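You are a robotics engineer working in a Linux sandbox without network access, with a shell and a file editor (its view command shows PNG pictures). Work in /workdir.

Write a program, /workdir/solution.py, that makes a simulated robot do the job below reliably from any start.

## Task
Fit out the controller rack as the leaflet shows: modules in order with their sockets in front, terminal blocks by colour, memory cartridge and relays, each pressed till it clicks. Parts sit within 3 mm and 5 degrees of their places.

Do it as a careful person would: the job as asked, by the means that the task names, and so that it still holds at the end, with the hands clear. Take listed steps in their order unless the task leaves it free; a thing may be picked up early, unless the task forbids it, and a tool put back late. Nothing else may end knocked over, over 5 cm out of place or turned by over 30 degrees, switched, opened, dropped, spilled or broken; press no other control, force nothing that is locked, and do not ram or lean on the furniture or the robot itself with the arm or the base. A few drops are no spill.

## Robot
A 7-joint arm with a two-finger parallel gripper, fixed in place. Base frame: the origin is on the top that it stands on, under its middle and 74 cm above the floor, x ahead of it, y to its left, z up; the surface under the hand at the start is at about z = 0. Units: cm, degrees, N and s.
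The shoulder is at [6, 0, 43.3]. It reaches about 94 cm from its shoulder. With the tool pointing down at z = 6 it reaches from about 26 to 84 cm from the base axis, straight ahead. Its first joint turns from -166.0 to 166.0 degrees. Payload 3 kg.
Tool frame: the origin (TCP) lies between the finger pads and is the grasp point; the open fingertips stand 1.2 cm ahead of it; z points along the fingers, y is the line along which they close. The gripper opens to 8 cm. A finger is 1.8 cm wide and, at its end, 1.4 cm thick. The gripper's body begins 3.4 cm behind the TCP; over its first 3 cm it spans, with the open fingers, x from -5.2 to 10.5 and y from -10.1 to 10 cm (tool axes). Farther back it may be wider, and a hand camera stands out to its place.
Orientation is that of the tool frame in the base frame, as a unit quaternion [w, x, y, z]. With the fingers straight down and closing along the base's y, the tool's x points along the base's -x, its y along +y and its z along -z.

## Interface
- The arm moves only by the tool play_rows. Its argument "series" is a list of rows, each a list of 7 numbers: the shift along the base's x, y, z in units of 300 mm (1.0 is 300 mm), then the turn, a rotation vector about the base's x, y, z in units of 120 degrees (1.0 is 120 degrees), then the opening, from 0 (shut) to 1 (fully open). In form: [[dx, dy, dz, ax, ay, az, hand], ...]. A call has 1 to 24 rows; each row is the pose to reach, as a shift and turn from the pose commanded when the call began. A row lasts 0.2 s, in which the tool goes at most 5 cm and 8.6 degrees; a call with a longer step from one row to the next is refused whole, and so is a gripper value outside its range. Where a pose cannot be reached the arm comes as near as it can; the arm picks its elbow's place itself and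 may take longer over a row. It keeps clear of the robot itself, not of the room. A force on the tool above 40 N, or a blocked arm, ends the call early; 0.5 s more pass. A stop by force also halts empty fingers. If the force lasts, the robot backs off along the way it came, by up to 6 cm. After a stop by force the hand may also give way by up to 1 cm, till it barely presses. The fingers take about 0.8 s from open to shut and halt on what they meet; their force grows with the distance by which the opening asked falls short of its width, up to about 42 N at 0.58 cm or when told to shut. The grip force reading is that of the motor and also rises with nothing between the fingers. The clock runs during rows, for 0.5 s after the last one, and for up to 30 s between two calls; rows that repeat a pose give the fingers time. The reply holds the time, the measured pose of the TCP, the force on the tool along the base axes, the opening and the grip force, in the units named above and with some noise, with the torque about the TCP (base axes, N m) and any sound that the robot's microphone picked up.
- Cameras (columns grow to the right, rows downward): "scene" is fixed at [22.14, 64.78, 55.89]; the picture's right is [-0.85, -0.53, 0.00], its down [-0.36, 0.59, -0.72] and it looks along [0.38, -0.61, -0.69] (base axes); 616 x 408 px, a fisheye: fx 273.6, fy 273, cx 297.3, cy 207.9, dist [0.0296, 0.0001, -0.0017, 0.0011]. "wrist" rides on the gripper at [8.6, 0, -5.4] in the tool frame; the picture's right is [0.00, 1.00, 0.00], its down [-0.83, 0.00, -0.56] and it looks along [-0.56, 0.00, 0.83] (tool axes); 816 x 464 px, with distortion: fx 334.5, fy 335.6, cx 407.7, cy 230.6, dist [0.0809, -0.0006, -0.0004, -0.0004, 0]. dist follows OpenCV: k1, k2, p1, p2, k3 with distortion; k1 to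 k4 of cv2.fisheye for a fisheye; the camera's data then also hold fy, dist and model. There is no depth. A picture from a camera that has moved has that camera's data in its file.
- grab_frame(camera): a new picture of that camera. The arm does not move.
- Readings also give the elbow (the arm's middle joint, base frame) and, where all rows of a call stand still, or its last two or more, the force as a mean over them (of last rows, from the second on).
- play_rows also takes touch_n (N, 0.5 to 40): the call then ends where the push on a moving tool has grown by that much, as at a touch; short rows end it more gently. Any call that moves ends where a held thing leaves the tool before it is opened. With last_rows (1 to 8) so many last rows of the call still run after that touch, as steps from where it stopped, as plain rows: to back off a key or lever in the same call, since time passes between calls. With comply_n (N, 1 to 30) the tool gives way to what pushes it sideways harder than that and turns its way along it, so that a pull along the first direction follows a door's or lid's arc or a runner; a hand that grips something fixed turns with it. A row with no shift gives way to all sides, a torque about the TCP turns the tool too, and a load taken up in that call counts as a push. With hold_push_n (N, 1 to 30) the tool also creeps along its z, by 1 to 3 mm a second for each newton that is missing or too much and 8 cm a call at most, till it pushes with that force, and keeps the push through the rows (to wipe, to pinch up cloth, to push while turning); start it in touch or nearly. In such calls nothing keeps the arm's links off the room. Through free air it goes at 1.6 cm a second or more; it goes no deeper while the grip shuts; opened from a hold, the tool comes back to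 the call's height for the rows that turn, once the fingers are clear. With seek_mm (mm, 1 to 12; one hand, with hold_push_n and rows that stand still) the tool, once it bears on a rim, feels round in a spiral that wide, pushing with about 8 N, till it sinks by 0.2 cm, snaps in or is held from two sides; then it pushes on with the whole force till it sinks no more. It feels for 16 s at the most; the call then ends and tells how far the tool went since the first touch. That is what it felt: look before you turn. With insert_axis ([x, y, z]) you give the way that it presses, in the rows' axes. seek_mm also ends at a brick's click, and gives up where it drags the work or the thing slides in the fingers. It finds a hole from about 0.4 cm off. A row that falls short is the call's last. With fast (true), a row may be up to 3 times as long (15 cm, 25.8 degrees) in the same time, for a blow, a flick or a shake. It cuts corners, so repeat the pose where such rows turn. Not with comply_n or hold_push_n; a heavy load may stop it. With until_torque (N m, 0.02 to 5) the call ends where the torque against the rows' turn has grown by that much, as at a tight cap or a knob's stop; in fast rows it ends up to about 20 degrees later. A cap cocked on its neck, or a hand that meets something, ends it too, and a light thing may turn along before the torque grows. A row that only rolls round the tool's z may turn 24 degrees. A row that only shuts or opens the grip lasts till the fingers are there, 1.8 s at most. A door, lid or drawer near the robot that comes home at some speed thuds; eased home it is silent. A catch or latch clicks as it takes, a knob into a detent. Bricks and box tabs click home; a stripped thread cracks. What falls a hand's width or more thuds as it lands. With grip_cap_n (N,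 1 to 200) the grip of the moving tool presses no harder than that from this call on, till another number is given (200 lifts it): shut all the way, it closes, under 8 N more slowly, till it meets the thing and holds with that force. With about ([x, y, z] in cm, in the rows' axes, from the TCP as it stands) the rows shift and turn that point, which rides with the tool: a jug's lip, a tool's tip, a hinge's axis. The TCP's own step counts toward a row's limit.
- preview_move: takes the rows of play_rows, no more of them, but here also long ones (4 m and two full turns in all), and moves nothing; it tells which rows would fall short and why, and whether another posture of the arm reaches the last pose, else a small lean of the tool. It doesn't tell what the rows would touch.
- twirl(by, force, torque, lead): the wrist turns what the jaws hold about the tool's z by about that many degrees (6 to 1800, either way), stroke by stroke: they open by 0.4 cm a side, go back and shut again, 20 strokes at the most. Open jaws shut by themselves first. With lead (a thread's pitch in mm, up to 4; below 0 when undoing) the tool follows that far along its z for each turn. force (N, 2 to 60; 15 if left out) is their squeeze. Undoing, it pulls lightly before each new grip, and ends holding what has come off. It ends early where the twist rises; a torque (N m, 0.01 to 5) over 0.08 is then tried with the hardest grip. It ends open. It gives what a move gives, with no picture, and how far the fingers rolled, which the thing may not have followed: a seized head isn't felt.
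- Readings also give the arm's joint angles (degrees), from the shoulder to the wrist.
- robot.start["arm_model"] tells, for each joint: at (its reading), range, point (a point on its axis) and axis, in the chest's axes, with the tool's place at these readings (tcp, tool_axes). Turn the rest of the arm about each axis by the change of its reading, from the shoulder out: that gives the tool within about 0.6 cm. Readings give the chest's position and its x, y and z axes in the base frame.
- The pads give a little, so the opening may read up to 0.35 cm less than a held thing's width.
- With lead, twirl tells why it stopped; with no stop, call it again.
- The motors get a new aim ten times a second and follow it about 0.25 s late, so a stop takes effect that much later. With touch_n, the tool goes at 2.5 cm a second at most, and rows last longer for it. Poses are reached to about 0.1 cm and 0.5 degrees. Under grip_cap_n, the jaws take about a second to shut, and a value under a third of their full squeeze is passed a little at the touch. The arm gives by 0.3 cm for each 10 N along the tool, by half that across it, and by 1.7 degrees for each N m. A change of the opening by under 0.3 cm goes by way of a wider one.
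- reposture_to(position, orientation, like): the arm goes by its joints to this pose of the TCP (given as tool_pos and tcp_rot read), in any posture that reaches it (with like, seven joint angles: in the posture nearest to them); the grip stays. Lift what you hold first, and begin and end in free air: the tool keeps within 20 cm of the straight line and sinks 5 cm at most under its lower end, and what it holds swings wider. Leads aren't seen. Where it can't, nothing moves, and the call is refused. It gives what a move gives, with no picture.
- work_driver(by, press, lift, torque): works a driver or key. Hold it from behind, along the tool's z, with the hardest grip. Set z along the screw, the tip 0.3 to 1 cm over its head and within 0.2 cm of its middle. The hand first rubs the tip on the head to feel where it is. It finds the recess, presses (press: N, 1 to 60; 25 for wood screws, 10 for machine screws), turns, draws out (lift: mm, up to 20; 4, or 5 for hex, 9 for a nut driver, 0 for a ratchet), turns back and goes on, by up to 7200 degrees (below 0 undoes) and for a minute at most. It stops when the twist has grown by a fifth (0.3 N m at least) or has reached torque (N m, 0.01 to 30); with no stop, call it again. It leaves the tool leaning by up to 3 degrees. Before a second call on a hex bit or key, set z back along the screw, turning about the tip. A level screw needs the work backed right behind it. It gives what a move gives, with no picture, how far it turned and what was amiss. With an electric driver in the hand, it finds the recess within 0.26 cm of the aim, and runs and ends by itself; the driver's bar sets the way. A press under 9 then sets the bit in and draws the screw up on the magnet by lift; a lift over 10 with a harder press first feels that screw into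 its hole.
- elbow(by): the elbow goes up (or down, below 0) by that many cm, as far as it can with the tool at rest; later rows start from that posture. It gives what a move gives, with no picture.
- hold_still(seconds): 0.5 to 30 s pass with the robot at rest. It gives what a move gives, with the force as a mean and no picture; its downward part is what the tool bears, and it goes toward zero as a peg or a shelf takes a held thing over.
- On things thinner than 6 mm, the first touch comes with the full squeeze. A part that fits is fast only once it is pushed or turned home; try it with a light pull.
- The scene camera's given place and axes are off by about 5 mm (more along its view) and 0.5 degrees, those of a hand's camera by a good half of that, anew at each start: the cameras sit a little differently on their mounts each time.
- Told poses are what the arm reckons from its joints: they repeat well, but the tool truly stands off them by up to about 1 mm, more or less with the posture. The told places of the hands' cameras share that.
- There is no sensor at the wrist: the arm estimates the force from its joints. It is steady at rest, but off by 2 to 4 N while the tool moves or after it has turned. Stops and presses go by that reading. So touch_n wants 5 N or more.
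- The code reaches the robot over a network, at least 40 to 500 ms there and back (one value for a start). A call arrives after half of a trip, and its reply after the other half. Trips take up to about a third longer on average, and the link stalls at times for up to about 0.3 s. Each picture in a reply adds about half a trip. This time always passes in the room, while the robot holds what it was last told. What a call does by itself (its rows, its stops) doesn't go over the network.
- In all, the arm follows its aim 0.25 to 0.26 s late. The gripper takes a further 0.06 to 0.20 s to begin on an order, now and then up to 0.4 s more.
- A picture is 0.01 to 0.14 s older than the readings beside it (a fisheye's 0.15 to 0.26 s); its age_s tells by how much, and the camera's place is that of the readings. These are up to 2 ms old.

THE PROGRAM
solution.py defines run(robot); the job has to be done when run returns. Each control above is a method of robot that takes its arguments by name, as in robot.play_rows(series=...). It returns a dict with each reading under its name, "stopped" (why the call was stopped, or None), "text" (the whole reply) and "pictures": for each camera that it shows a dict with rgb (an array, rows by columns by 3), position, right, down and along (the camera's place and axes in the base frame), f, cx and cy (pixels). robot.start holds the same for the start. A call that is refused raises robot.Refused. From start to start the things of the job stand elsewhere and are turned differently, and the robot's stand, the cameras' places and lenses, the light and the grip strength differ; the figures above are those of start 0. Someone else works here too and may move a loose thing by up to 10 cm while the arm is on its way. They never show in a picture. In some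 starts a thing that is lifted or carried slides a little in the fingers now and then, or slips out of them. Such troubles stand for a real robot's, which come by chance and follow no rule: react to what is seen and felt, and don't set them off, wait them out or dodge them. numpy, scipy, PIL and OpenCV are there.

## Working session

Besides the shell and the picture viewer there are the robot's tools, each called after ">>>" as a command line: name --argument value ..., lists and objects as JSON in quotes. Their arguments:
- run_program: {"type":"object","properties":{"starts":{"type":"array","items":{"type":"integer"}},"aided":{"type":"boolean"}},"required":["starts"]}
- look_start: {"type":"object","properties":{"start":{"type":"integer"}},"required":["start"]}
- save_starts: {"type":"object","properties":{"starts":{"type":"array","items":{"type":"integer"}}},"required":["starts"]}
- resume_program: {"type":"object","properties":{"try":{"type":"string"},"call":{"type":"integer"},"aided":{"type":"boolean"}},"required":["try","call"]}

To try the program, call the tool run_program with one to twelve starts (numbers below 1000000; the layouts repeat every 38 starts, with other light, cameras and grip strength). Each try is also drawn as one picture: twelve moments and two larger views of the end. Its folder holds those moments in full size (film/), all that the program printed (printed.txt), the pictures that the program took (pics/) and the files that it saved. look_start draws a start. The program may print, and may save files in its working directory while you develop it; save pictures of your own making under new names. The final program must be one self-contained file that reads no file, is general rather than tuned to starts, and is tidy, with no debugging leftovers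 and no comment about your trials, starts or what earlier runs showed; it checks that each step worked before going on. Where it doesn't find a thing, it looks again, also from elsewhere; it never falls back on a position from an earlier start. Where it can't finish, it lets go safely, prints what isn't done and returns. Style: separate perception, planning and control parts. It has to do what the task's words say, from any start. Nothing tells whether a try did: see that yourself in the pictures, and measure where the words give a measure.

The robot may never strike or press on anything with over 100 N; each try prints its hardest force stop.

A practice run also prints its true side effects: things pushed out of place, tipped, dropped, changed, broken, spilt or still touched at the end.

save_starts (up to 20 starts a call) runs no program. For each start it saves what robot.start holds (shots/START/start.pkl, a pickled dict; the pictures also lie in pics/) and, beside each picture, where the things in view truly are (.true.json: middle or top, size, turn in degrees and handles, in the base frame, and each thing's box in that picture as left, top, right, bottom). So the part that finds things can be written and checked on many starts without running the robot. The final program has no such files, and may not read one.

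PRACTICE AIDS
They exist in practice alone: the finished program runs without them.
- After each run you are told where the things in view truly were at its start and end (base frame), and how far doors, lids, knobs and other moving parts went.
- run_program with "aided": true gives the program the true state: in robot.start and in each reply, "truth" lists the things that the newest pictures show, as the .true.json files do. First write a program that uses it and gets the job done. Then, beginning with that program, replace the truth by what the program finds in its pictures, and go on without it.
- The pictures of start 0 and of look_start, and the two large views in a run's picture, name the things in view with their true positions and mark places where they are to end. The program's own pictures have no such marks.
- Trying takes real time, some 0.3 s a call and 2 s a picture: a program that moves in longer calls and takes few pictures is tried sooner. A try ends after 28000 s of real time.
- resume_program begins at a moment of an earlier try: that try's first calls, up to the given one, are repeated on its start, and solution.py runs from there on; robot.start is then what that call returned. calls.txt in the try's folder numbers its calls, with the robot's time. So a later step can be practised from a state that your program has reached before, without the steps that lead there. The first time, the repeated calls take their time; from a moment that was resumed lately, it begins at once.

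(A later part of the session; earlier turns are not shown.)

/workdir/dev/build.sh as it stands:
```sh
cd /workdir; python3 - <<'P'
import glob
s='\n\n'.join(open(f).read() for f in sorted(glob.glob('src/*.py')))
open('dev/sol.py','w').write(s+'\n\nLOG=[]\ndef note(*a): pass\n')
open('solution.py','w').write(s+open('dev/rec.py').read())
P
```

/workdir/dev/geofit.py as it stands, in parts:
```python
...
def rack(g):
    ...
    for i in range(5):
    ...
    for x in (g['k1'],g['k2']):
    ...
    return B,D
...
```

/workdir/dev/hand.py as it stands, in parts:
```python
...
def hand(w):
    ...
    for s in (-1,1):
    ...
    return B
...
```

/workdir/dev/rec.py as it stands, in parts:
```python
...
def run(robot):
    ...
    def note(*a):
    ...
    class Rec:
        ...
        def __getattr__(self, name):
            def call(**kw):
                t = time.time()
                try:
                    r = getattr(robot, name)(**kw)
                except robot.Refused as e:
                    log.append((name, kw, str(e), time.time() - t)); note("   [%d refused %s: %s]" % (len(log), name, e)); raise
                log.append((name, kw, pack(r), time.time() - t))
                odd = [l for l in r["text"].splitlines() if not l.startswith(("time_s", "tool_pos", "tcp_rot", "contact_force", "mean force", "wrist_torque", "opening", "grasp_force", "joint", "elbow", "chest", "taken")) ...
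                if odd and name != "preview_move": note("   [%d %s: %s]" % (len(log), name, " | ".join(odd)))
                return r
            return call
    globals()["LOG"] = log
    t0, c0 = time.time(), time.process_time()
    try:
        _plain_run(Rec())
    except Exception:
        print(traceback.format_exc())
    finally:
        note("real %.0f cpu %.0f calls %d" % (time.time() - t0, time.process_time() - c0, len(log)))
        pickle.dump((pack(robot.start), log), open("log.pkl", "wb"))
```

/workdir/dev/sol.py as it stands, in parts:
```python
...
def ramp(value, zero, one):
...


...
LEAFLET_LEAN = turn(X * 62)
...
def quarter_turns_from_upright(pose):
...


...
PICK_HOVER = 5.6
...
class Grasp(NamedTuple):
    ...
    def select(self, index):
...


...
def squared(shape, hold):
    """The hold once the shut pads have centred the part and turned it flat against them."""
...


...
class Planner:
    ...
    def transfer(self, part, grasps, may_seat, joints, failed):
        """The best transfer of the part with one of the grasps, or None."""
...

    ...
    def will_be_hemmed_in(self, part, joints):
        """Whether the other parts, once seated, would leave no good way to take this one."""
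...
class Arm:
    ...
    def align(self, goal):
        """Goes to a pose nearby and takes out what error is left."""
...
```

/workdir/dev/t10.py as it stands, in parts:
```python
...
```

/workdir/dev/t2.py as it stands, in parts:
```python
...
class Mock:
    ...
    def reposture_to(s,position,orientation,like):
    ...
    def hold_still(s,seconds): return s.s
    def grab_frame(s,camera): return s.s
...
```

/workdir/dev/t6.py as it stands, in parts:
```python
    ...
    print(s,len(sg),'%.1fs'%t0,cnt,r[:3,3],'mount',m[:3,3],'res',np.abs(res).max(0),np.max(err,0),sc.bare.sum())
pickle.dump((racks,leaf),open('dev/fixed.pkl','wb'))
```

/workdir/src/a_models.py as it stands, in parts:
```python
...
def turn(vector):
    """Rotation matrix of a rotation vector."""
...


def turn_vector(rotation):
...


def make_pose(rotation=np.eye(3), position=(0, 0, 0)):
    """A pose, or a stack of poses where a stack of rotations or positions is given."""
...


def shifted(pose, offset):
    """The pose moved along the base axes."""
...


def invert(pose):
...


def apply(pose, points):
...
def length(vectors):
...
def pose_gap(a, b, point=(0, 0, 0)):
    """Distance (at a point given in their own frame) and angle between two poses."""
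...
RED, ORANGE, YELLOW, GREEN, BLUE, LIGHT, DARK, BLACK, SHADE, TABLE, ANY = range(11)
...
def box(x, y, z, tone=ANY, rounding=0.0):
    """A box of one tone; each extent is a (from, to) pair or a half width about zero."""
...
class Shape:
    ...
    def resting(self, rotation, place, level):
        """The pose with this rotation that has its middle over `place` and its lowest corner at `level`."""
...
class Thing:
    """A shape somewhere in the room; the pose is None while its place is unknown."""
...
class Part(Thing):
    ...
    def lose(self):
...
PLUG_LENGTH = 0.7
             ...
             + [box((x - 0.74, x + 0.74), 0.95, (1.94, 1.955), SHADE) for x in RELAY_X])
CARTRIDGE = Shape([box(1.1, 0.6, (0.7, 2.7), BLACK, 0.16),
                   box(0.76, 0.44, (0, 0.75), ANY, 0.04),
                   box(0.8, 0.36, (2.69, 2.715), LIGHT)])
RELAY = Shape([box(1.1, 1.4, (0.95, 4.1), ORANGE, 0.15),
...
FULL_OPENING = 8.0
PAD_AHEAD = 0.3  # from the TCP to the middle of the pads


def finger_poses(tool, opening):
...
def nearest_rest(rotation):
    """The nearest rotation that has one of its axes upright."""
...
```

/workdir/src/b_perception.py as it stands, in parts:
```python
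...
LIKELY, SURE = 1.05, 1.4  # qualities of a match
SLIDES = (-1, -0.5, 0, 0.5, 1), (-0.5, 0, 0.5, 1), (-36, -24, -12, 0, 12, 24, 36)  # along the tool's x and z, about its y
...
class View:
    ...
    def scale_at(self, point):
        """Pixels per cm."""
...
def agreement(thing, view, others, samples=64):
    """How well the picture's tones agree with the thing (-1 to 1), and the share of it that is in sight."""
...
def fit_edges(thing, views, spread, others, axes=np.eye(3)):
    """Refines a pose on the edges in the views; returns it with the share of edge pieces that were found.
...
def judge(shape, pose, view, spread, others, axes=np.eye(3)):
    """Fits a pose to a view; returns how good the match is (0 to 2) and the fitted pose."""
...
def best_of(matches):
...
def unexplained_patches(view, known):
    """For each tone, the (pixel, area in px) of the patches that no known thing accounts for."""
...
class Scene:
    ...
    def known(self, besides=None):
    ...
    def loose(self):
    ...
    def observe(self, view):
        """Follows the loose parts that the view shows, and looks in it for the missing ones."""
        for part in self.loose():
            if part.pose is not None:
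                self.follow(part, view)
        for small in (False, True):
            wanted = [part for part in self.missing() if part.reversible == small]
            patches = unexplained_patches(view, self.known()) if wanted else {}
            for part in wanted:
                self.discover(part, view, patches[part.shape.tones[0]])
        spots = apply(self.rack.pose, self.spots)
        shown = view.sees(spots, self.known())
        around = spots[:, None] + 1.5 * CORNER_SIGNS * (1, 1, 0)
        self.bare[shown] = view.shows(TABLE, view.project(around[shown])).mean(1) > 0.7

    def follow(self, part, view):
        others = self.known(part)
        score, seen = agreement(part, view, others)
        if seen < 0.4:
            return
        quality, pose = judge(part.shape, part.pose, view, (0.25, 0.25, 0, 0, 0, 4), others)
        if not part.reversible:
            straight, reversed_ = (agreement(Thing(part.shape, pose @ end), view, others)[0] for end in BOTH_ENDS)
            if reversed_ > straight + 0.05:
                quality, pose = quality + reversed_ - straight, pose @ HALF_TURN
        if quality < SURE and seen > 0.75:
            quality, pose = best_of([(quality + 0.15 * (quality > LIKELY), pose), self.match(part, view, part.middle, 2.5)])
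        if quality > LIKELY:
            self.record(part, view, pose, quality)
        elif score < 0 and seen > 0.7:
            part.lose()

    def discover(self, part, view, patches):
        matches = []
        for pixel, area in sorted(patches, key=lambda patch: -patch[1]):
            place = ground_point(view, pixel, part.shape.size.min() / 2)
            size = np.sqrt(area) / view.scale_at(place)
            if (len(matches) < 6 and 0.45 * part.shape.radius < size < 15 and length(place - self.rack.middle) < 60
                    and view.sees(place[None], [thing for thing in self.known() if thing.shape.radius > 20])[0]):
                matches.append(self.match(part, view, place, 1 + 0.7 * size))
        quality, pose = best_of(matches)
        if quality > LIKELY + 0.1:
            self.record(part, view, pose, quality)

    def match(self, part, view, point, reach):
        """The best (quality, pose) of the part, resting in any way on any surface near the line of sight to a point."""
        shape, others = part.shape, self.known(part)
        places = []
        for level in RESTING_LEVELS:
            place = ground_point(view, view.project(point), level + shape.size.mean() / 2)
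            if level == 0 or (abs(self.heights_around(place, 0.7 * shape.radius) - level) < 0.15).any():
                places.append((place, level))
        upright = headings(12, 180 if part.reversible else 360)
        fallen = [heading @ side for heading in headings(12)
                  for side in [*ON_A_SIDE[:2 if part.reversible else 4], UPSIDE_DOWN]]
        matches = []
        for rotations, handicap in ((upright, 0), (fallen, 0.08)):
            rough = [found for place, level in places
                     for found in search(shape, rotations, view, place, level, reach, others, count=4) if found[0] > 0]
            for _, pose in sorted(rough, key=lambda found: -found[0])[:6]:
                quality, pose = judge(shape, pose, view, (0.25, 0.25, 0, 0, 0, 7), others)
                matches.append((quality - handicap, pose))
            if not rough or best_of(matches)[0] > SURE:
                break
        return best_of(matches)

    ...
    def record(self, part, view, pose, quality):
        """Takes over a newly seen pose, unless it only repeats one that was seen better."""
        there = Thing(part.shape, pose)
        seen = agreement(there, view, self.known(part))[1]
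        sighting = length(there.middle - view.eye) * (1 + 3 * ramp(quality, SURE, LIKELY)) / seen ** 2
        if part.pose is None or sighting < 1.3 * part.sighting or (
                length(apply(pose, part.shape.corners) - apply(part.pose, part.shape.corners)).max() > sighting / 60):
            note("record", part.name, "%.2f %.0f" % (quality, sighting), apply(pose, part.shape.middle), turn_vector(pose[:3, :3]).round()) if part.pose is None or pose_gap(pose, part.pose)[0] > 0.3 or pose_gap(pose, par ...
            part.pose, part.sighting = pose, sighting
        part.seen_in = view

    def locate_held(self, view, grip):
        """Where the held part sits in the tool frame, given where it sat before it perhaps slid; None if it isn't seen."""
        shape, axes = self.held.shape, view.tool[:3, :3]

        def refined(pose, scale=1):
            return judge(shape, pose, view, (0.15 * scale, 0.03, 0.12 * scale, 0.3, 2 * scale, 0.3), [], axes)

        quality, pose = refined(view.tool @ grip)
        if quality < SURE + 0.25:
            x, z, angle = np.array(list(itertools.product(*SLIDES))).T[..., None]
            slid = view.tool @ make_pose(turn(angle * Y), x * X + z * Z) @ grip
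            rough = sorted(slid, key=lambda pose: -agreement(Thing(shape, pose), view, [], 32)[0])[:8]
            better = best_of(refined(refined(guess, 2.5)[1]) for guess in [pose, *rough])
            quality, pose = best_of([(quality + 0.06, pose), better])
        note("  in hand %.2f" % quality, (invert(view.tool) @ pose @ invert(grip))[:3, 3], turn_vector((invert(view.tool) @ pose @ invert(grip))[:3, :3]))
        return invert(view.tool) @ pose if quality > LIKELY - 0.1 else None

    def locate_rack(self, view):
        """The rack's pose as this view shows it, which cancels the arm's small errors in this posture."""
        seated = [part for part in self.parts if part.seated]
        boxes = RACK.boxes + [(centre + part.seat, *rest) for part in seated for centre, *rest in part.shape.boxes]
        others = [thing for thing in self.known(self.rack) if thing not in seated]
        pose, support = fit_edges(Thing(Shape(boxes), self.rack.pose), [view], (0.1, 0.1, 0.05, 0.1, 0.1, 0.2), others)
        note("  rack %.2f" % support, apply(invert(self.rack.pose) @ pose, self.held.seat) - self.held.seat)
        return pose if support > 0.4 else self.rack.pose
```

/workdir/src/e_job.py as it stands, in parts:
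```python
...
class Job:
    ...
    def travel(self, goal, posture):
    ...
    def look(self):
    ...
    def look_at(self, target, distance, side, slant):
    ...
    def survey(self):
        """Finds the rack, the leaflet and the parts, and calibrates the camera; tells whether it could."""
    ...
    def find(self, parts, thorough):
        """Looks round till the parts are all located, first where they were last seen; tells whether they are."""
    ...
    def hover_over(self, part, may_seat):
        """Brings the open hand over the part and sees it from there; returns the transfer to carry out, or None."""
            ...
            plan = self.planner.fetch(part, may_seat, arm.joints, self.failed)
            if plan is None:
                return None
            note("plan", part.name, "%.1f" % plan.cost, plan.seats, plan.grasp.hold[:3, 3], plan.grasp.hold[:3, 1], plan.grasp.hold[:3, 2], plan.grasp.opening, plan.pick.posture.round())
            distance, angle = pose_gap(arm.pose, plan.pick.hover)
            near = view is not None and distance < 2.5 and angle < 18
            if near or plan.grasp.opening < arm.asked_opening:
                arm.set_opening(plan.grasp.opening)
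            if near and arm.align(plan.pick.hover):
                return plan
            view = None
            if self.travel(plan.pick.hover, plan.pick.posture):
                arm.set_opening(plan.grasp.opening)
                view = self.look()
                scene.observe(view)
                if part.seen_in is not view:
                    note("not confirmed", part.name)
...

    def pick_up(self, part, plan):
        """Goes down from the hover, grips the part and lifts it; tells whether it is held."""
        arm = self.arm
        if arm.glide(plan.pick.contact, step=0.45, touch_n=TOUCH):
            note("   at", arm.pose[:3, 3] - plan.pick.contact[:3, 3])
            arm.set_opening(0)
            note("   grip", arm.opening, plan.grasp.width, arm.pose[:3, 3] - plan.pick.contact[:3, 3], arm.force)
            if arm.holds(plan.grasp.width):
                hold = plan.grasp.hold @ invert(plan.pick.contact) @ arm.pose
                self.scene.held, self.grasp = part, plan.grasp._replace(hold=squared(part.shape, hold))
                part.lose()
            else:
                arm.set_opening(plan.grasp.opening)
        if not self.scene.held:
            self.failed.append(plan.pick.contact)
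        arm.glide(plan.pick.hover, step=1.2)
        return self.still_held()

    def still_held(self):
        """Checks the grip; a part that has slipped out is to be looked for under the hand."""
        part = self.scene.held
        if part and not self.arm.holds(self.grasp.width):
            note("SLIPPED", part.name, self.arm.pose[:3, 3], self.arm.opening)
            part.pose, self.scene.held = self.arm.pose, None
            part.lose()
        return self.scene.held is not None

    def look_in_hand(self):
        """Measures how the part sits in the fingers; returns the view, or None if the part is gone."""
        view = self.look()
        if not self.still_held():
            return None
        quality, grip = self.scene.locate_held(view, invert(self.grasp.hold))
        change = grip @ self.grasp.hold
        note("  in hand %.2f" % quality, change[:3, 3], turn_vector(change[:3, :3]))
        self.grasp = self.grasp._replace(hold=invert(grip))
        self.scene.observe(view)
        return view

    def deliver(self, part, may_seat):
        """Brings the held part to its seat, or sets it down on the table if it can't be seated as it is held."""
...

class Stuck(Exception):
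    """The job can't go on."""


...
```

View /workdir/v/a.png

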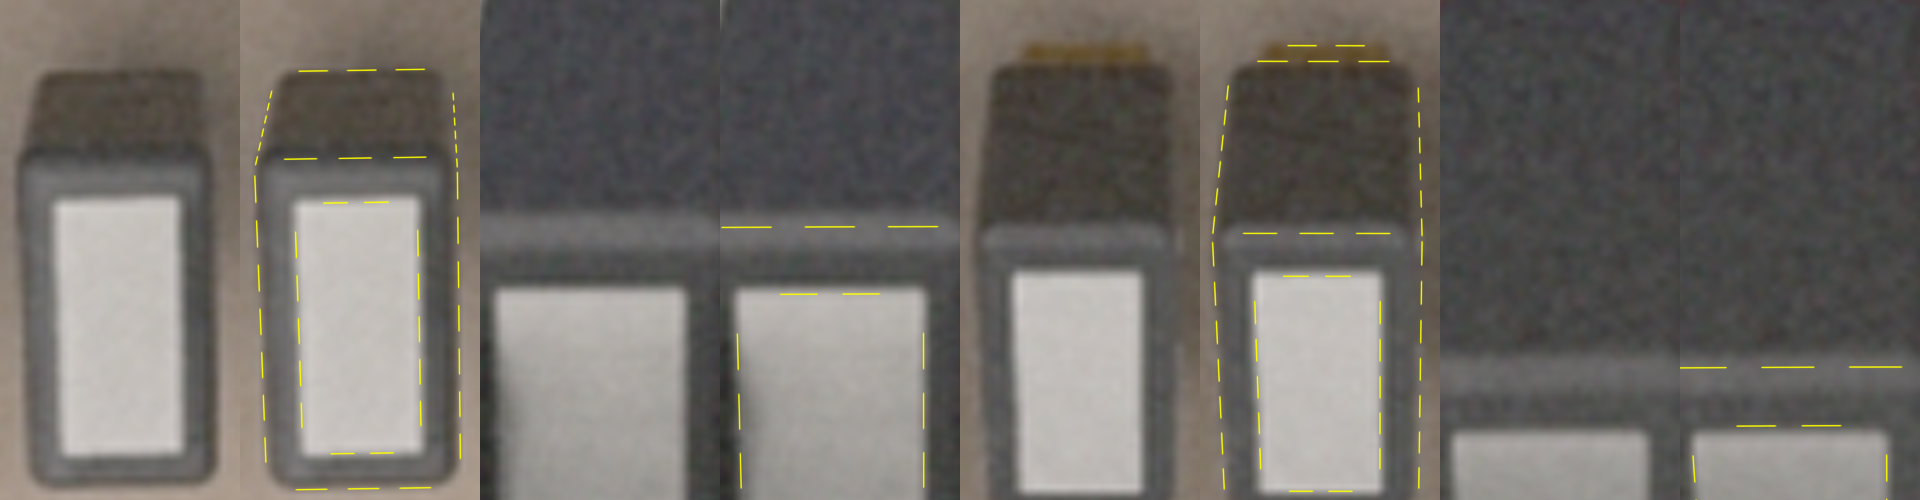

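```bash
cd /workdir && python3 - <<'P'
p='src/a_models.py'; s=open(p).read()
s=s.replace("box(0.8, 0.36, (2.69, 2.715), LIGHT)","box(0.82, 0.365, (2.69, 2.72), LIGHT)").replace("box(1.1, 0.6, (0.7, 2.7), BLACK, 0.16)","box(1.1, 0.6, (0.72, 2.7), BLACK, 0.19)")
open(p,'w').write(s)

p='src/b_perception.py'; s=open(p).read()
a=s.index("        def refined(pose, scale=1)"); b=s.index('        note("  in hand')
s=s[:a]+'''        def refined(pose, shift, angle):
            return judge(shape, pose, view, (shift, 0.03, 0.7 * shift, 0.25, angle, 0.25), [], axes)

        quality, pose = refined(view.tool @ grip, 0.1, 0.5)
        if quality < SURE + 0.3:
            x, z, angle = np.array(list(itertools.product(*SLIDES))).T[..., None]
            slid = view.tool @ make_pose(turn(angle * Y), x * X + z * Z) @ grip
            rough = sorted(slid, key=lambda guess: -agreement(Thing(shape, guess), view, [], 32)[0])[:8]
            better = best_of(refined(refined(guess, 0.4, 5)[1], 0.15, 2) for guess in [pose, *rough])
            note("  slid? %.2f %.2f" % (quality, better[0]), *np.round(pose_gap(pose, better[1]), 2))
            quality, pose = best_of([(quality + 0.15, pose), better])
'''+s[b:]
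a=s.index("        for small in (False, True):"); b=s.index('        spots = apply(self.rack.pose, self.spots)\n        shown')
s=s[:a]+'''        for small in (False, True):
            wanted = [part for part in self.loose() if part.seen_in is not view and part.reversible == small]
            patches = unexplained_patches(view, self.known()) if wanted else {}
            for part in sorted(wanted, key=lambda part: (part.pose is not None, -part.sighting)):
                self.discover(part, view, patches[part.shape.tones[0]])
'''+s[b:]
s=s.replace('"""Follows the loose parts that the view shows, and looks in it for the missing ones."""','"""Follows the loose parts that the view shows where they were, and looks in it for the others."""')
s=s.replace('''            if (len(matches) < 6 and 0.45''','''            if (len(matches) < (6 if part.pose is None else 2) and 0.45''')
s=s.replace('''        if quality > LIKELY + 0.1:
            self.record(part, view, pose, quality)
''','''        if quality > (LIKELY + 0.1 if part.pose is None else SURE + 0.1):
            middle = apply(pose, part.shape.middle)
            if all(length(other.middle - middle) > 1 for other in self.known(part)):
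                self.record(part, view, pose, quality)
''')
s=s.replace('''        if part.pose is None or sighting < 1.3''','''        if sighting > 350:
            return
        if part.pose is None or sighting < 1.3''')
s=s.replace('''    def locate_rack(self, view):''','''    def sits_right(self, part, view):
        """Whether the view shows the part in its seat; None if it shows too little of it."""
        others, seat = self.known(part), part.pose
        if agreement(part, view, others)[1] < 0.3:
            return None
        pose, support = fit_edges(part, [view], (0.1, 0.1, 0.1, 1, 1, 1), others)
        score = agreement(Thing(part.shape, pose), view, others)[0]
        distance, angle = pose_gap(pose, seat, part.shape.middle)
        note("  check", part.name, "%.2f %.2f  %.2f %.1f" % (score, support, distance, angle))
        return bool(score + support > LIKELY - 0.2 and distance < 0.3 and angle < 5)

    def locate_rack(self, view):''')
open(p,'w').write(s)

p='dev/rec.py'; s=open(p).read()
s=s.replace("                t = time.time()\n","                t = time.time()\n                if len(log) > 650: raise RuntimeError('call cap')\n")
s=s.replace("print(traceback.format_exc())","note(traceback.format_exc()); print(traceback.format_exc()[-200:])")
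open(p,'w').write(s)
P
cat > src/d_control.py <<'E'
# ======================================================================================
# Control
# ======================================================================================

ROW_SHIFT_UNIT, ROW_TURN_UNIT, MOST_ROWS = 30.0, 120.0, 24
ARM_STIFFNESS = 24.0  # N per cm, downward
TOUCH, HARDEST_PUSH = 7.0, 30.0  # N
SEEK_MM = 3


class Arm:
    """Moves the robot and keeps its latest readings."""

    def __init__(self, robot):
        self.robot = robot
        self.asked_opening = FULL_OPENING
        self.clicks = 0
        self.read(robot.start)
        self.aim = self.pose  # the commanded pose, from which rows count

    def read(self, reply):
        self.pose = make_pose(Rotation.from_quat(np.roll(reply["tcp_rot"], -1)).as_matrix(), reply["tool_pos"])
        self.joints = np.array(reply["joint angles"], float)
        self.opening = reply["opening"]
        self.force = np.array(reply.get("mean force", reply["contact_force"]), float)
        self.stopped = reply["stopped"]
        self.clicks += any("snap" in line for line in reply["text"].splitlines() if line.startswith("heard"))

    def arrive(self, reply, goal):
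        """Takes in the reply to a move; tells whether the move reached its goal."""
        self.read(reply)
        self.aim = self.pose if self.stopped else goal
        return self.is_at(goal, 0.3)

    def is_at(self, pose, tolerance):
        distance, angle = pose_gap(self.pose, pose)
        return distance < tolerance and angle < 1 + 4 * tolerance

    def play(self, poses, **options):
        rows = [[*(pose[:3, 3] - self.aim[:3, 3]) / ROW_SHIFT_UNIT,
                 *turn_vector(pose[:3, :3] @ self.aim[:3, :3].T) / ROW_TURN_UNIT,
                 self.asked_opening / FULL_OPENING] for pose in poses]
        return self.arrive(self.robot.play_rows(series=np.array(rows).tolist(), **options), poses[-1])

    def glide(self, *goals, step=2.5, **options):
        """Goes in straight lines through the poses, by at most `step` a row; tells whether it got to the last."""
        poses = []
        for start, goal in zip((self.aim, *goals), goals):
            shift, spin = goal[:3, 3] - start[:3, 3], turn_vector(goal[:3, :3] @ start[:3, :3].T)
            count = int(max(length(shift) / step, length(spin) / 7)) + 1
            shares = np.arange(1, count + 1)[:, None] / count
            poses.extend(make_pose(turn(shares * spin) @ start[:3, :3], start[:3, 3] + shares * shift))
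        return all(self.play(poses[k:k + MOST_ROWS], **options) for k in range(0, len(poses), MOST_ROWS))

    def swing(self, goal, joints):
        """Goes by the joints to a pose in the given posture; tells whether it got there."""
        orientation = np.roll(Rotation.from_matrix(goal[:3, :3]).as_quat(), 1)
        reply = self.robot.reposture_to(position=goal[:3, 3].tolist(), orientation=orientation.tolist(),
                                        like=joints.tolist())
        return self.arrive(reply, goal)

    def set_opening(self, opening):
        if opening != self.asked_opening:
            self.asked_opening = opening
            self.play([self.aim])

    def press_home(self, goal, push):
        """Lowers the held part to its seat, feels for the socket and pushes till it clicks; tells whether it did."""
        clicks, idle = self.clicks, self.force[2]
        self.glide(goal, step=0.25, touch_n=TOUCH)
        note("   down", self.pose[:3, 3] - goal[:3, 3], self.force - idle * Z, self.clicks - clicks)
        for force in (push, min(push + 9, HARDEST_PUSH)):
            if self.clicks > clicks or self.pose[2, 3] - goal[2, 3] > PLUG_LENGTH + 0.5:
                break
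            self.play([self.aim] * 3, hold_push_n=force, seek_mm=SEEK_MM, insert_axis=(-Z).tolist())
            self.aim = shifted(self.pose, (idle - self.force[2]) / ARM_STIFFNESS * Z)
            note("   push", self.pose[:3, 3] - goal[:3, 3], self.force - idle * Z, self.clicks - clicks)
        if self.force[2] - idle > 4:
            self.play([self.pose])
            note("   ease", self.pose[:3, 3] - goal[:3, 3], self.force - idle * Z)
        return self.clicks > clicks

    def photograph(self):
        """A wrist picture at rest, with the tool's pose and the opening."""
        self.read(self.robot.hold_still(seconds=0.5))
        return self.robot.grab_frame(camera="wrist")["pictures"]["wrist"], self.pose, self.opening
E
python3 - <<'P'
p='/workdir/src/e_job.py'; s=open(p).read()
s=s.replace("if near and arm.align(plan.pick.hover):","if near:")
a=s.index("    def pick_up"); b=s.index('class Stuck')
s=s[:a]+'''    def pick_up(self, part, plan):
        """Goes down from the hover, grips the part and lifts it; tells whether it is held."""
        arm, grasp = self.arm, plan.grasp
        if arm.glide(plan.pick.hover, plan.pick.contact, step=0.45, touch_n=TOUCH):
            arm.set_opening(0)
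            note("   grip", arm.opening, "%.2f" % grasp.width, arm.pose[:3, 3] - plan.pick.contact[:3, 3], arm.force)
            if grasp.width - GRIP_GIVE < arm.opening < grasp.opening - 0.2:
                hold = grasp.hold @ invert(plan.pick.contact) @ arm.pose
                self.grasp = grasp._replace(hold=squared(part.shape, hold) if arm.opening < grasp.width + 0.3 else hold)
                self.scene.held = part
                part.lose()
            else:
                arm.set_opening(grasp.opening)
        if not self.scene.held:
            self.failed.append(plan.pick.contact)
        arm.glide(plan.pick.hover, step=1.2)
        return self.still_held()

    def still_held(self):
        """Checks the grip; a part that has slipped out is to be looked for under the hand."""
        part = self.scene.held
        if part and self.arm.opening < self.grasp.width - GRIP_GIVE:
            note("SLIPPED", part.name, self.arm.pose[:3, 3], self.arm.opening)
            part.pose, self.scene.held = self.arm.pose, None
            part.lose()
        return self.scene.held is not None

    def look_in_hand(self):
        """Measures how the part sits in the fingers; returns the view, or None if it no longer sits as it did."""
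        view, part, hold = self.look(), self.scene.held, self.grasp.hold
        if not self.still_held():
            return None
        grip = self.scene.locate_held(view, invert(hold))
        if grip is not None:
            self.grasp = self.grasp._replace(hold=invert(grip))
        part.pose = view.tool @ invert(self.grasp.hold)
        self.scene.observe(view)
        distance, angle = pose_gap(hold, self.grasp.hold)
        return view if distance < 0.3 and angle < 3 else None

    def deliver(self, part, may_seat):
        """Brings the held part to its seat, or sets it down on the table if it can't be seated as it is held."""
        for attempt in range(7):
            part.pose = self.arm.pose @ invert(self.grasp.hold)
            plan = self.planner.transfer(part, self.grasp.select(np.newaxis), may_seat and attempt < 3, self.arm.joints, self.failed)
            if plan is None:
                break
            note("deliver", part.name, "%.1f" % plan.cost, plan.seats, plan.place.hover[:3, 3], plan.place.posture.round())
            if self.travel(plan.place.hover, plan.place.posture):
                (self.insert if plan.seats else self.set_down)(part, plan)
            else:
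                self.failed.append(plan.place.contact)
            if not self.still_held():
                return
        raise Stuck(f"found no way to put down the {part.name}")

    def insert(self, part, plan):
        arm, scene = self.arm, self.scene
        in_rack = invert(scene.rack.pose) @ plan.target
        top = plan.place.hover[2, 3] - plan.place.contact[2, 3]
        for height in (top, 1.6) if top > 4 else (top,):
            view = self.look_in_hand()
            if view is None:
                break
            goal = scene.locate_rack(view) @ in_rack @ self.grasp.hold
            if not arm.glide(shifted(goal, height * Z), shifted(goal, 1.6 * Z), step=0.5, touch_n=TOUCH):
                break
        else:
            if arm.press_home(goal, part.push):
                part.seated = True
                self.release(part, plan.target)
        if arm.aim[2, 3] < plan.place.hover[2, 3] - 0.1:
            arm.glide(shifted(arm.aim, (plan.place.hover[2, 3] + 1 - arm.aim[2, 3]) * Z), step=1.5)
            note("   up", arm.pose[:3, 3] - arm.aim[:3, 3])

    def set_down(self, part, plan):
        arm = self.arm
        if self.look_in_hand() is None:
            return
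        goal = plan.target @ self.grasp.hold
        arm.glide(shifted(goal, (arm.aim[2, 3] - goal[2, 3]) * Z), goal, step=0.25, touch_n=TOUCH)
        note("   set", arm.pose[:3, 3] - goal[:3, 3], arm.force)
        if self.still_held() and arm.is_at(goal, 0.5):
            self.release(part, part.shape.resting(nearest_rest(plan.target[:3, :3]), apply(plan.target, part.shape.middle), 0))
        arm.glide(shifted(arm.aim, PICK_HOVER * Z), step=1.5)

    def release(self, part, pose):
        self.arm.set_opening(self.grasp.opening)
        part.pose, part.sighting, self.scene.held = pose, np.inf, None

    def move(self, part, may_seat):
        """One transfer of the part; tells whether there was a way to try."""
        plan = self.hover_over(part, may_seat)
        if plan and self.pick_up(part, plan):
            self.deliver(part, plan.seats)
        return plan is not None

    def fit(self, part):
        self.failed = []
        for _ in range(5):
            if part.seated or not self.move(part, may_seat=True):
                break

    def inspect(self):
        """Looks the fitted parts over; returns those that don't sit right."""
        scene, verdicts = self.scene, {part: [] for part in self.scene.parts if part.seated}
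        for side in (X / 2 - Y, -X - Y, X + Y):
            if all(True in verdict for verdict in verdicts.values()):
                break
            view = self.look_at(scene.rack.middle + 4 * Z, 26, scene.rack.pose[:3, :3] @ side, 20)
            for part, verdict in verdicts.items():
                verdict.append(scene.sits_right(part, view) if view else None)
        return [part for part, verdict in verdicts.items() if False in verdict and True not in verdict]

    def carry_out(self):
        scene = self.scene
        if not self.survey():
            raise Stuck("did not find the rack")
        self.find(scene.parts, thorough=False)
        for part in scene.parts:
            if part.reversible and part.pose is not None and self.planner.will_be_hemmed_in(part, self.arm.joints):
                note("hemmed in", part.name)
                self.move(part, may_seat=False)
        for step in self.steps:
            for part in 2 * step:
                self.fit(part)
            if not all(part.seated for part in step):
                break
        for part in self.inspect():
            part.seated = False


'''+s[b:]
s=s.replace("PAD_AHEAD = 0.3","PAD_AHEAD = 0.3")
open(p,'w').write(s)
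p='/workdir/src/a_models.py'; s=open(p).read()
s=s.replace("PAD_AHEAD = 0.3  # from the TCP to the middle of the pads\n","PAD_AHEAD = 0.3  # from the TCP to the middle of the pads\nGRIP_GIVE = 0.45  # by which the opening may read less than a held part's width\n")
open(p,'w').write(s)
P
sh dev/build.sh; python3 dev/t10.py; python3 dev/t6.py 2>&1 | cut -c1-200; cp dev/fixed.pkl dev/fixed_t6.pkl
```

```text
power  ['0.01/0.2', '0.01/0.2', '0.01/0.2', '0.01/0.2', '0.01/0.3', '0.01/0.2'] 0.3
proces ['0.00/0.0', '0.00/0.0', '0.00/0.0', '0.00/0.0', '0.00/0.0', '0.00/0.1'] 0.3
output ['0.00/0.0', '0.00/0.0', '0.00/0.0', '0.00/0.0', '0.00/0.0', '0.00/0.0'] 0.3
red te ['0.00/0.1', '0.02/0.3', '0.02/0.3', '0.09/1.9', '0.07/2.0', '0.20/3.2'] 0.2
blue t ['0.01/0.1', '0.03/0.1', '0.02/0.1', '0.03/0.1', '0.02/0.1', '0.01/0.1'] 0.3
green  ['0.00/0.1', '0.01/0.4', '0.00/0.3', '0.02/0.2', '0.01/0.3', '0.02/0.2'] 0.3
yellow ['0.01/0.1', '0.00/0.1', '0.02/0.2', '0.01/0.1', '0.07/1.0', '0.01/0.1'] 0.3
memory ['0.01/0.2', '0.03/0.7', '0.02/0.7', '0.02/0.7', '0.03/0.7', '0.03/0.7'] 0.3
memory ['0.04/0.1', '0.11/2.2', '0.11/2.2', '0.10/2.1', '0.11/2.2', '0.11/2.2'] 0.3
relay  ['0.04/0.2', '0.04/1.2', '0.04/1.2', '0.05/0.7', '0.04/1.2', '0.04/0.7'] 0.3
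relay  ['0.00/0.0', '0.80/34.5', '0.02/1.1', '0.17/3.9', '0.02/1.8', '0.02/1.9'] 0.3
relay  ['0.00/0.0', '0.00/0.0', '0.00/0.1', '0.00/0.1', '0.00/0.1', '0.00/0.1'] 0.3
6 6 6.9s [6, 2, 1, 0, 0, 0, 0] [48.807 14.885  0.005] mount [-0.263  0.123  0.104] res [0.032 0.027 0.032] [0.097 1.903] 250
   BAD yellow terminal block (np.float64(0.26821160948841033), np.float64(179.99999999411912))
10 6 5.0s [6, 1, 1, 0, 0, 0, 0] [24.001 49.969  0.006] mount [0.206 0.096 0.077] res [0.053 0.019 0.022] [  0.268 180.   ] 212
   BAD output module (np.float64(0.4779338433161946), np.float64(0.8538498313772347))
12 6 7.3s [11, 1, 0, 0, 0, 0, 0] [24.012 40.002 -0.004] mount [-0.263 -0.309  0.203] res [0.058 0.021 0.021] [0.478 2.144] 192
15 6 4.6s [8, 2, 0, 0, 0, 0, 0] [40.055 36.015  0.01 ] mount [-0.465  0.002  0.491] res [0.011 0.043 0.05 ] [0.146 0.989] 213
   BAD yellow terminal block (np.float64(0.24865965142785026), np.float64(179.99999999724773))
17 6 5.6s [12, 1, 0, 0, 0, 0, 0] [24.057 39.969  0.005] mount [ 0.004 -0.145  0.23 ] res [0.029 0.021 0.019] [  0.249 180.   ] 184
26 6 6.2s [11, 2, 0, 0, 0, 0, 0] [23.989 50.018  0.007] mount [-0.066  0.155  0.082] res [0.021 0.042 0.025] [0.107 1.312] 202
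   BAD yellow terminal block (np.float64(0.790930978542845), np.float64(179.99999997750427))
30 6 7.7s [12, 2, 0, 0, 0, 0, 0] [24.009 50.049  0.024] mount [0.187 0.316 0.255] res [0.059 0.015 0.041] [  0.791 180.   ] 201
   BAD power supply module (np.float64(0.10279219132025015), np.float64(179.21397668081698))
   BAD blue terminal block (np.float64(0.15376640511654865), np.float64(179.99999999039923))
32 6 8.6s [7, 1, 1, 0, 0, 0, 0] [24.047 49.978  0.   ] mount [ 0.096  0.059 -0.14 ] res [0.035 0.045 0.025] [  0.154 180.   ] 207
34 6 8.7s [5, 3, 0, 0, 0, 0, 0] [45.269 11.299  0.018] mount [0.397 0.132 0.503] res [0.085 0.026 0.031] [0.108 1.685] 236
   BAD relay K2 (np.float64(0.5376187203222945), np.float64(1.857534247308046))
18 6 8.7s [4, 0, 0, 0, 0, 0] [41.696 21.967  0.009] mount [-0.199  0.3    0.397] res [0.006 0.035 0.018] [0.538 2.554] 213
23 6 4.0s [6, 1, 0, 0, 0, 0] [ 40.    -19.004   0.009] mount [-0.032 -0.023 -0.157] res [0.028 0.016 0.029] [0.116 1.918] 213
```

```bash
cd /workdir && python3 - <<'P'
p='src/b_perception.py'; s=open(p).read()
s=s.replace("for rotations, handicap in ((upright, 0), (fallen, 0.08)):","for rotations, handicap in ((upright, 0), (fallen, 0.08 + 0.14 * ramp(view.scale_at(point), 22, 14))):")
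s=s.replace('''        if quality < SURE and seen > 0.75:
            quality, pose = best_of([(quality + 0.15 * (quality > LIKELY), pose), self.match(part, view, part.middle, 2.5)])
''','''        fallen = quarter_turns_from_upright(pose) > 0
        if (quality < SURE or fallen) and seen > 0.75:
            credit = -0.08 if fallen else 0.15 * (quality > LIKELY)
            quality, pose = best_of([(quality + credit, pose), self.match(part, view, part.middle, 2.5)])
''')
open(p,'w').write(s)
p='dev/t6.py'; s=open(p).read()
s=s.replace("pickle.dump((racks,leaf)","""for s,(x,y,a) in {0:(53.5,45.6,-81.4),3:(42.5,6.1,177),8:(43.5,53.8,-76.6),13:(53.8,53.7,-82.4),14:(53.7,52,-79.4)}.items():
    leaf[s]=make_pose(turn(Z*a),(x,y,0))@make_pose(LEAFLET_LEAN,(0,-9.65,.15))
pickle.dump((racks,leaf)""")
open(p,'w').write(s)
P
sh dev/build.sh; python3 dev/t6.py 2>&1 | grep BAD| cut -c1-200
```

```text
   BAD output module (np.float64(0.4779338433161946), np.float64(0.8538498313772347))
   BAD power supply module (np.float64(0.10279219132025015), np.float64(179.21397668081698))
   BAD relay K2 (np.float64(0.5376187203222945), np.float64(1.857534247308046))
```

>>> run_program --starts '[0,5,18]'

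```text
start 0: the program ran to its end; ended at 1153 s after 531 calls; force stops 0; side effects: none; picture: runs/010_start0/film.png
truly, at the start (base frame, cm): power supply module middle [33.7, 21.7, 3.1], turned -116.0 degrees; processor module middle [41.8, 75.9, 3.1], turned -126.0 degrees; input module middle [30.3, 32.1, 3.1], turned -104.0 degrees; output module middle [28.8, 71.0, 3.1], turned -108.0 degrees; safety module middle [33.6, 63.7, 3.1], turned -68.0 degrees; red terminal block middle [14.9, 63.6, 1.3], turned -77.0 degrees; blue terminal block middle [10.3, 70.3, 1.3], turned -64.0 degrees; green terminal block middle [9.7, 40.3, 1.3], turned -76.0 degrees; yellow terminal block middle [15.5, 34.2, 1.3], turned -70.0 degrees; memory cartridge middle [33.1, 54.8, 1.4], turned 14.0 degrees; relay middle [31.6, 45.9, 2.1], turned -95.0 degrees; relay middle [36.4, 43.8, 2.1], turned -101.0 degrees
truly, at the end (base frame, cm): power supply module middle [24.0, 60.4, 4.5], turned -90.0 degrees; processor module middle [24.0, 57.0, 4.5], turned -90.0 degrees; input module middle [24.0, 53.6, 4.6], turned -90.0 degrees; output module middle [24.0, 50.2, 4.5], turned -90.0 degrees; safety module middle [24.0, 46.8, 4.5], turned -90.0 degrees; red terminal block middle [22.4, 60.4, 8.3], turned -90.0 degrees; blue terminal block middle [22.4, 53.7, 8.2], turned -90.0 degrees; green terminal block middle [22.4, 50.3, 8.2], turned -90.0 degrees; yellow terminal block middle [22.4, 46.9, 8.2], turned -90.0 degrees; memory cartridge middle [22.4, 57.1, 8.4], turned 90.0 degrees; relay middle [6.0, 58.9, 2.1], turned -90.0 degrees; relay middle [24.0, 38.9, 3.5], turned -90.0 degrees; leaflet middle [53.8, 46.0, 13.3], turned -81.0 degrees
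Not fitted: relay K1.

start 5: the program ran to its end; ended at 521 s after 267 calls; force stops 0; side effects: none; picture: runs/010_start5/film.png
truly, at the start (base frame, cm): power supply module middle [23.2, 15.4, 3.1], turned -83.0 degrees; processor module middle [33.2, 61.1, 3.1], turned -78.0 degrees; input module middle [23.0, 21.9, 3.1], turned -113.0 degrees; output module middle [24.6, 58.7, 3.1], turned -121.0 degrees; safety module middle [28.0, 41.1, 3.1], turned 73.0 degrees; red terminal block middle [2.6, 47.1, 1.3], turned 24.0 degrees; blue terminal block middle [14.5, 65.4, 1.3], turned -104.0 degrees; yellow terminal block middle [17.9, 8.5, 1.3], turned -109.0 degrees; memory cartridge middle [27.3, 52.5, 1.4], turned 131.0 degrees; relay middle [25.4, 34.8, 2.1], turned -94.0 degrees; relay middle [29.3, 29.9, 2.1], turned 127.0 degrees; leaflet middle [45.5, 27.2, 13.3], turned -95.0 degrees
truly, at the end (base frame, cm): power supply module middle [19.0, 50.4, 4.5], turned -90.0 degrees; processor module middle [19.0, 47.0, 4.5], turned -90.0 degrees; input module middle [19.0, 43.6, 4.6], turned -91.0 degrees; output module middle [19.0, 40.2, 4.5], turned -90.0 degrees; safety module middle [19.0, 36.8, 4.5], turned -91.0 degrees; red terminal block middle [17.4, 50.4, 8.3], turned 90.0 degrees; blue terminal block middle [17.4, 43.6, 8.3], turned -90.0 degrees; green terminal block middle [17.4, 40.3, 8.2], turned -90.0 degrees; yellow terminal block middle [17.4, 36.9, 8.3], turned -90.0 degrees; memory cartridge middle [17.4, 47.1, 8.3], turned 90.0 degrees; relay middle [19.0, 28.8, 3.5], turned -90.0 degrees; relay middle [19.1, 33.0, 3.5], turned -90.0 degrees; leaflet middle [45.5, 27.2, 13.3], turned -95.0 degrees
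All parts are fitted.

start 18: the program ran to its end; ended at 503 s after 277 calls; force stops 0; side effects: none; picture: runs/010_start18/film.png
truly, at the start (base frame, cm): power supply module middle [25.4, -2.4, 3.1], turned -152.0 degrees; processor module middle [65.9, 40.3, 3.1], turned -167.0 degrees; input module middle [31.4, 3.4, 3.1], turned -130.0 degrees; output module middle [63.0, 27.3, 3.1], turned -149.0 degrees; safety module middle [56.9, 23.0, 3.1], turned -15.0 degrees; red terminal block middle [42.0, 44.6, 1.3], turned -127.0 degrees; blue terminal block middle [50.7, 35.4, 1.3], turned -136.0 degrees; green terminal block middle [27.4, 20.7, 1.3], turned -62.0 degrees; yellow terminal block middle [15.5, 17.3, 1.3], turned -130.0 degrees; memory cartridge middle [46.8, 14.8, 1.4], turned -62.0 degrees; relay middle [49.2, 19.3, 2.1], turned -151.0 degrees; relay middle [43.7, 9.1, 2.1], turned -169.0 degrees
truly, at the end (base frame, cm): power supply module middle [49.1, 29.3, 4.5], turned -135.0 degrees; processor module middle [46.7, 26.9, 4.5], turned -134.0 degrees; input module middle [44.3, 24.5, 4.5], turned -135.0 degrees; output module middle [41.9, 22.1, 4.5], turned -135.0 degrees; safety module middle [39.5, 19.7, 4.5], turned -135.0 degrees; red terminal block middle [48.0, 30.4, 8.2], turned -134.0 degrees; blue terminal block middle [43.1, 25.7, 8.3], turned -135.0 degrees; green terminal block middle [40.8, 23.3, 8.2], turned -135.0 degrees; yellow terminal block middle [38.3, 20.8, 8.3], turned -135.0 degrees; memory cartridge middle [45.6, 28.1, 8.3], turned -135.0 degrees; relay middle [33.7, 14.1, 3.6], turned -135.0 degrees; relay middle [36.7, 17.0, 3.5], turned -134.0 degrees; leaflet middle [56.5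, -5.5, 13.3], turned -150.0 degrees
All parts are fitted.
```

```bash
cd /workdir; tail -qn1 runs/010*/debug.txt; grep -n "push\|down\|ease\|   up\|\[[0-9]* " runs/010_start5/debug.txt | head -24 | cut -c1-330; grep -n "SLIP\|slid\|not conf\|no route\|refused\|short\|check" runs/010*/debug.txt | cut -c9-140 | awk '!/slid/ || $(NF-2)-$(NF-3)>0.12'
```

```text
real 1203 cpu 61 calls 531
real 575 cpu 40 calls 277
real 554 cpu 38 calls 267
7:record processor module 1.56 35 [33.29 61.14  3.1 ] [ -0.  -0. -77.]
8:record input module 1.61 68 [23.07 22.    3.1 ] [  -0.   -0. -113.]
9:record output module 1.81 30 [24.61 58.75  3.1 ] [   0.    0. -121.]
10:record safety module 1.63 32 [28.09 41.2   3.1 ] [ 0. -0. 73.]
11:record blue terminal block 1.61 32 [14.58 65.4   1.27] [ 0. -0. 76.]
12:record memory cartridge 1.45 32 [27.33 52.55  1.36] [  0.  -0. 131.]
13:record relay K1 1.64 38 [29.43 29.97  2.06] [ -0.   0. 127.]
14:record relay K2 1.46 34 [25.54 34.83  2.06] [ 0. -0. 85.]
15:record power supply module 1.65 53 [23.29 15.43  3.1 ] [ -0.   0. -83.]
16:record red terminal block 1.58 52 [ 2.69 47.23  1.26] [ 0.  0. 24.]
17:record green terminal block 1.47 50 [ 9.44 27.34  1.26] [ 0.  0. 85.]
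18:record yellow terminal block 1.39 60 [17.92  8.51  1.35] [ 77.  64. -77.]
20:plan power supply module 5.0 True [0.   0.12 6.37] [-1. -0.  0.] [ 0.   -0.41 -0.91] 4.2 [ 34.  14.   3. 164.  26.  26.   4.]
22:plan power supply module 4.8 True [0.   0.12 6.37] [-1. -0.  0.] [ 0.   -0.41 -0.91] 4.2 [ 34.  14.   3. 164.  26.  26.   4.]
23:   grip 3.15 3.20 [ 0.03 -0.04  0.01] [ 0.36 -1.18  1.53]
24:deliver power supply module 3.3 True [19.21 50.46 10.  ] [ 69.  36.   2. 121.  37.  37.  38.]
27:deliver power supply module 3.0 True [19.26 50.47 10.42] [ 69.  36.   2. 121.  37.  38.  38.]
30:  rack 0.94 [ 0.   -0.01 -0.01]
31:   [32 play_rows: stopped in row 7: the force on the tool changed by as much as was asked; the commanded pose now lies on the row's line, as far along as the tool got]
32:   down [0.01 0.   0.41] [-0.3  0.8 -1.6] 0
33:   [33 play_rows: the tool went since the first touch: [0.2, -0.02, -0.35] | heard: snap | stopped in row 3: it sank and bears again, or is held from two sides; the commanded pose is now the measured one]
34:   push [0.23 0.04 0.03] [-0.38 -0.73  8.27] 1
35:   ease [0.23 0.02 0.03] [ 1.6  2.4 -9.2]
36:   up [ 0.02 -0.08  0.3 ]
_start0/debug.txt:200:  slid? 1.39 1.56 0.13 1.2
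_start0/debug.txt:213:  slid? 1.63 1.75 0.02 0.57
_start0/debug.txt:217:  slid? 0.96 1.17 1.73 17.06
_start0/debug.txt:222:  slid? 0.74 1.75 1.7 16.9
_start0/debug.txt:230:  slid? 0.18 1.17 3.19 39.08
_start0/debug.txt:235:  slid? 0.78 1.77 2.93 39.44
_start0/debug.txt:252:  slid? 0.87 1.18 1.78 25.79
_start0/debug.txt:257:  slid? 0.68 1.83 1.74 25.79
_start0/debug.txt:265:  slid? 0.96 1.15 1.63 25.4
_start0/debug.txt:270:  slid? 0.65 1.83 1.62 25.25
_start0/debug.txt:286:  slid? 0.84 1.12 1.73 26.82
_start0/debug.txt:291:  slid? 0.68 1.74 1.69 26.67
_start0/debug.txt:299:  slid? 0.84 1.18 1.86 26.16
_start0/debug.txt:304:  slid? 0.74 1.78 1.86 26.18
_start0/debug.txt:316:  slid? 1.46 1.61 0.02 0.52
_start0/debug.txt:320:  slid? 0.94 1.18 1.6 25.11
_start0/debug.txt:325:  slid? 0.74 1.83 1.6 25.48
_start0/debug.txt:333:  slid? 0.94 1.21 1.63 25.76
_start0/debug.txt:338:  slid? 0.69 1.79 1.57 25.45
_start0/debug.txt:368:  slid? 0.84 1.15 1.68 19.57
_start0/debug.txt:373:SLIPPED relay K1 [ 6.07 49.66  6.34] 0.0
_start0/debug.txt:375:swing short [ 4.09 48.2  21.35] [ 6.07 49.66  6.34] [ 90.33  12.23   0.79 140.19  21.86  29.15  71.81] [ 88.6 
_start0/debug.txt:405:  slid? 0.78 1.18 1.58 23.6
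_start0/debug.txt:410:  slid? 0.59 1.83 1.55 23.31
_start0/debug.txt:418:  slid? 0.74 1.18 1.55 18.9
_start0/debug.txt:423:  slid? 0.70 1.80 1.52 18.7
_start0/debug.txt:439:  slid? 0.81 1.09 1.69 19.26
_start0/debug.txt:444:  slid? 0.65 1.83 1.67 19.11
_start0/debug.txt:448:  slid? 1.45 1.61 0.04 0.46
_start0/debug.txt:452:  slid? 0.82 1.16 1.69 19.23
_start0/debug.txt:457:  slid? 0.66 1.87 1.63 20.7
_start0/debug.txt:464:  check power supply module 0.66 0.76  0.04 0.2
_start0/debug.txt:465:  check processor module 0.62 0.89  0.03 0.4
_start0/debug.txt:466:  check input module 0.62 0.91  0.04 0.2
_start0/debug.txt:467:  check output module 0.64 0.91  0.03 0.2
_start0/debug.txt:468:  check safety module 0.68 0.93  0.03 0.5
_start0/debug.txt:469:  check red terminal block 0.54 0.82  0.06 0.3
_start0/debug.txt:470:  check blue terminal block 0.14 0.88  0.05 0.3
_start0/debug.txt:471:  check green terminal block 0.25 0.93  0.05 0.4
_start0/debug.txt:472:  check yellow terminal block 0.19 0.77  0.14 0.3
_start0/debug.txt:473:  check memory cartridge 0.65 0.88  0.11 0.1
_start0/debug.txt:474:  check relay K2 0.82 0.89  0.11 1.1
_start18/debug.txt:229:  slid? 1.14 1.83 0.54 10.83
_start18/debug.txt:253:  check power supply module 0.64 0.63  0.02 0.3
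_start18/debug.txt:254:  check processor module 0.62 0.92  0.05 0.7
_start18/debug.txt:255:  check input module 0.62 0.91  0.04 0.3
_start18/debug.txt:256:  check output module 0.63 0.91  0.04 0.4
_start18/debug.txt:257:  check safety module 0.67 0.93  0.04 0.4
_start18/debug.txt:258:  check red terminal block 0.54 0.79  0.06 0.3
_start18/debug.txt:259:  check blue terminal block 0.18 0.89  0.07 0.2
_start18/debug.txt:260:  check green terminal block 0.25 0.92  0.05 0.6
_start18/debug.txt:261:  check yellow terminal block 0.11 0.81  0.06 0.1
_start18/debug.txt:262:  check memory cartridge 0.64 0.92  0.12 0.2
_start18/debug.txt:263:  check relay K1 0.79 0.89  0.20 1.3
_start18/debug.txt:264:  check relay K2 0.82 0.85  0.16 3.0
_start5/debug.txt:207:  slid? 0.57 0.72 2.84 37.81
_start5/debug.txt:231:  check power supply module 0.64 0.80  0.04 0.5
_start5/debug.txt:232:  check processor module 0.60 0.91  0.04 0.1
_start5/debug.txt:233:  check input module 0.59 0.88  0.04 0.3
_start5/debug.txt:234:  check output module 0.60 0.91  0.05 0.2
_start5/debug.txt:235:  check safety module 0.68 0.93  0.06 0.8
_start5/debug.txt:236:  check red terminal block 0.54 0.82  0.08 0.3
_start5/debug.txt:237:  check blue terminal block 0.14 0.83  0.04 0.2
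_start5/debug.txt:238:  check green terminal block 0.25 0.86  0.05 0.2
_start5/debug.txt:239:  check yellow terminal block 0.22 0.73  0.15 0.4
_start5/debug.txt:240:  check memory cartridge 0.64 0.88  0.07 0.1
_start5/debug.txt:241:  check relay K1 0.76 0.92  0.10 0.8
_start5/debug.txt:242:  check relay K2 0.81 0.84  0.09 1.2
```

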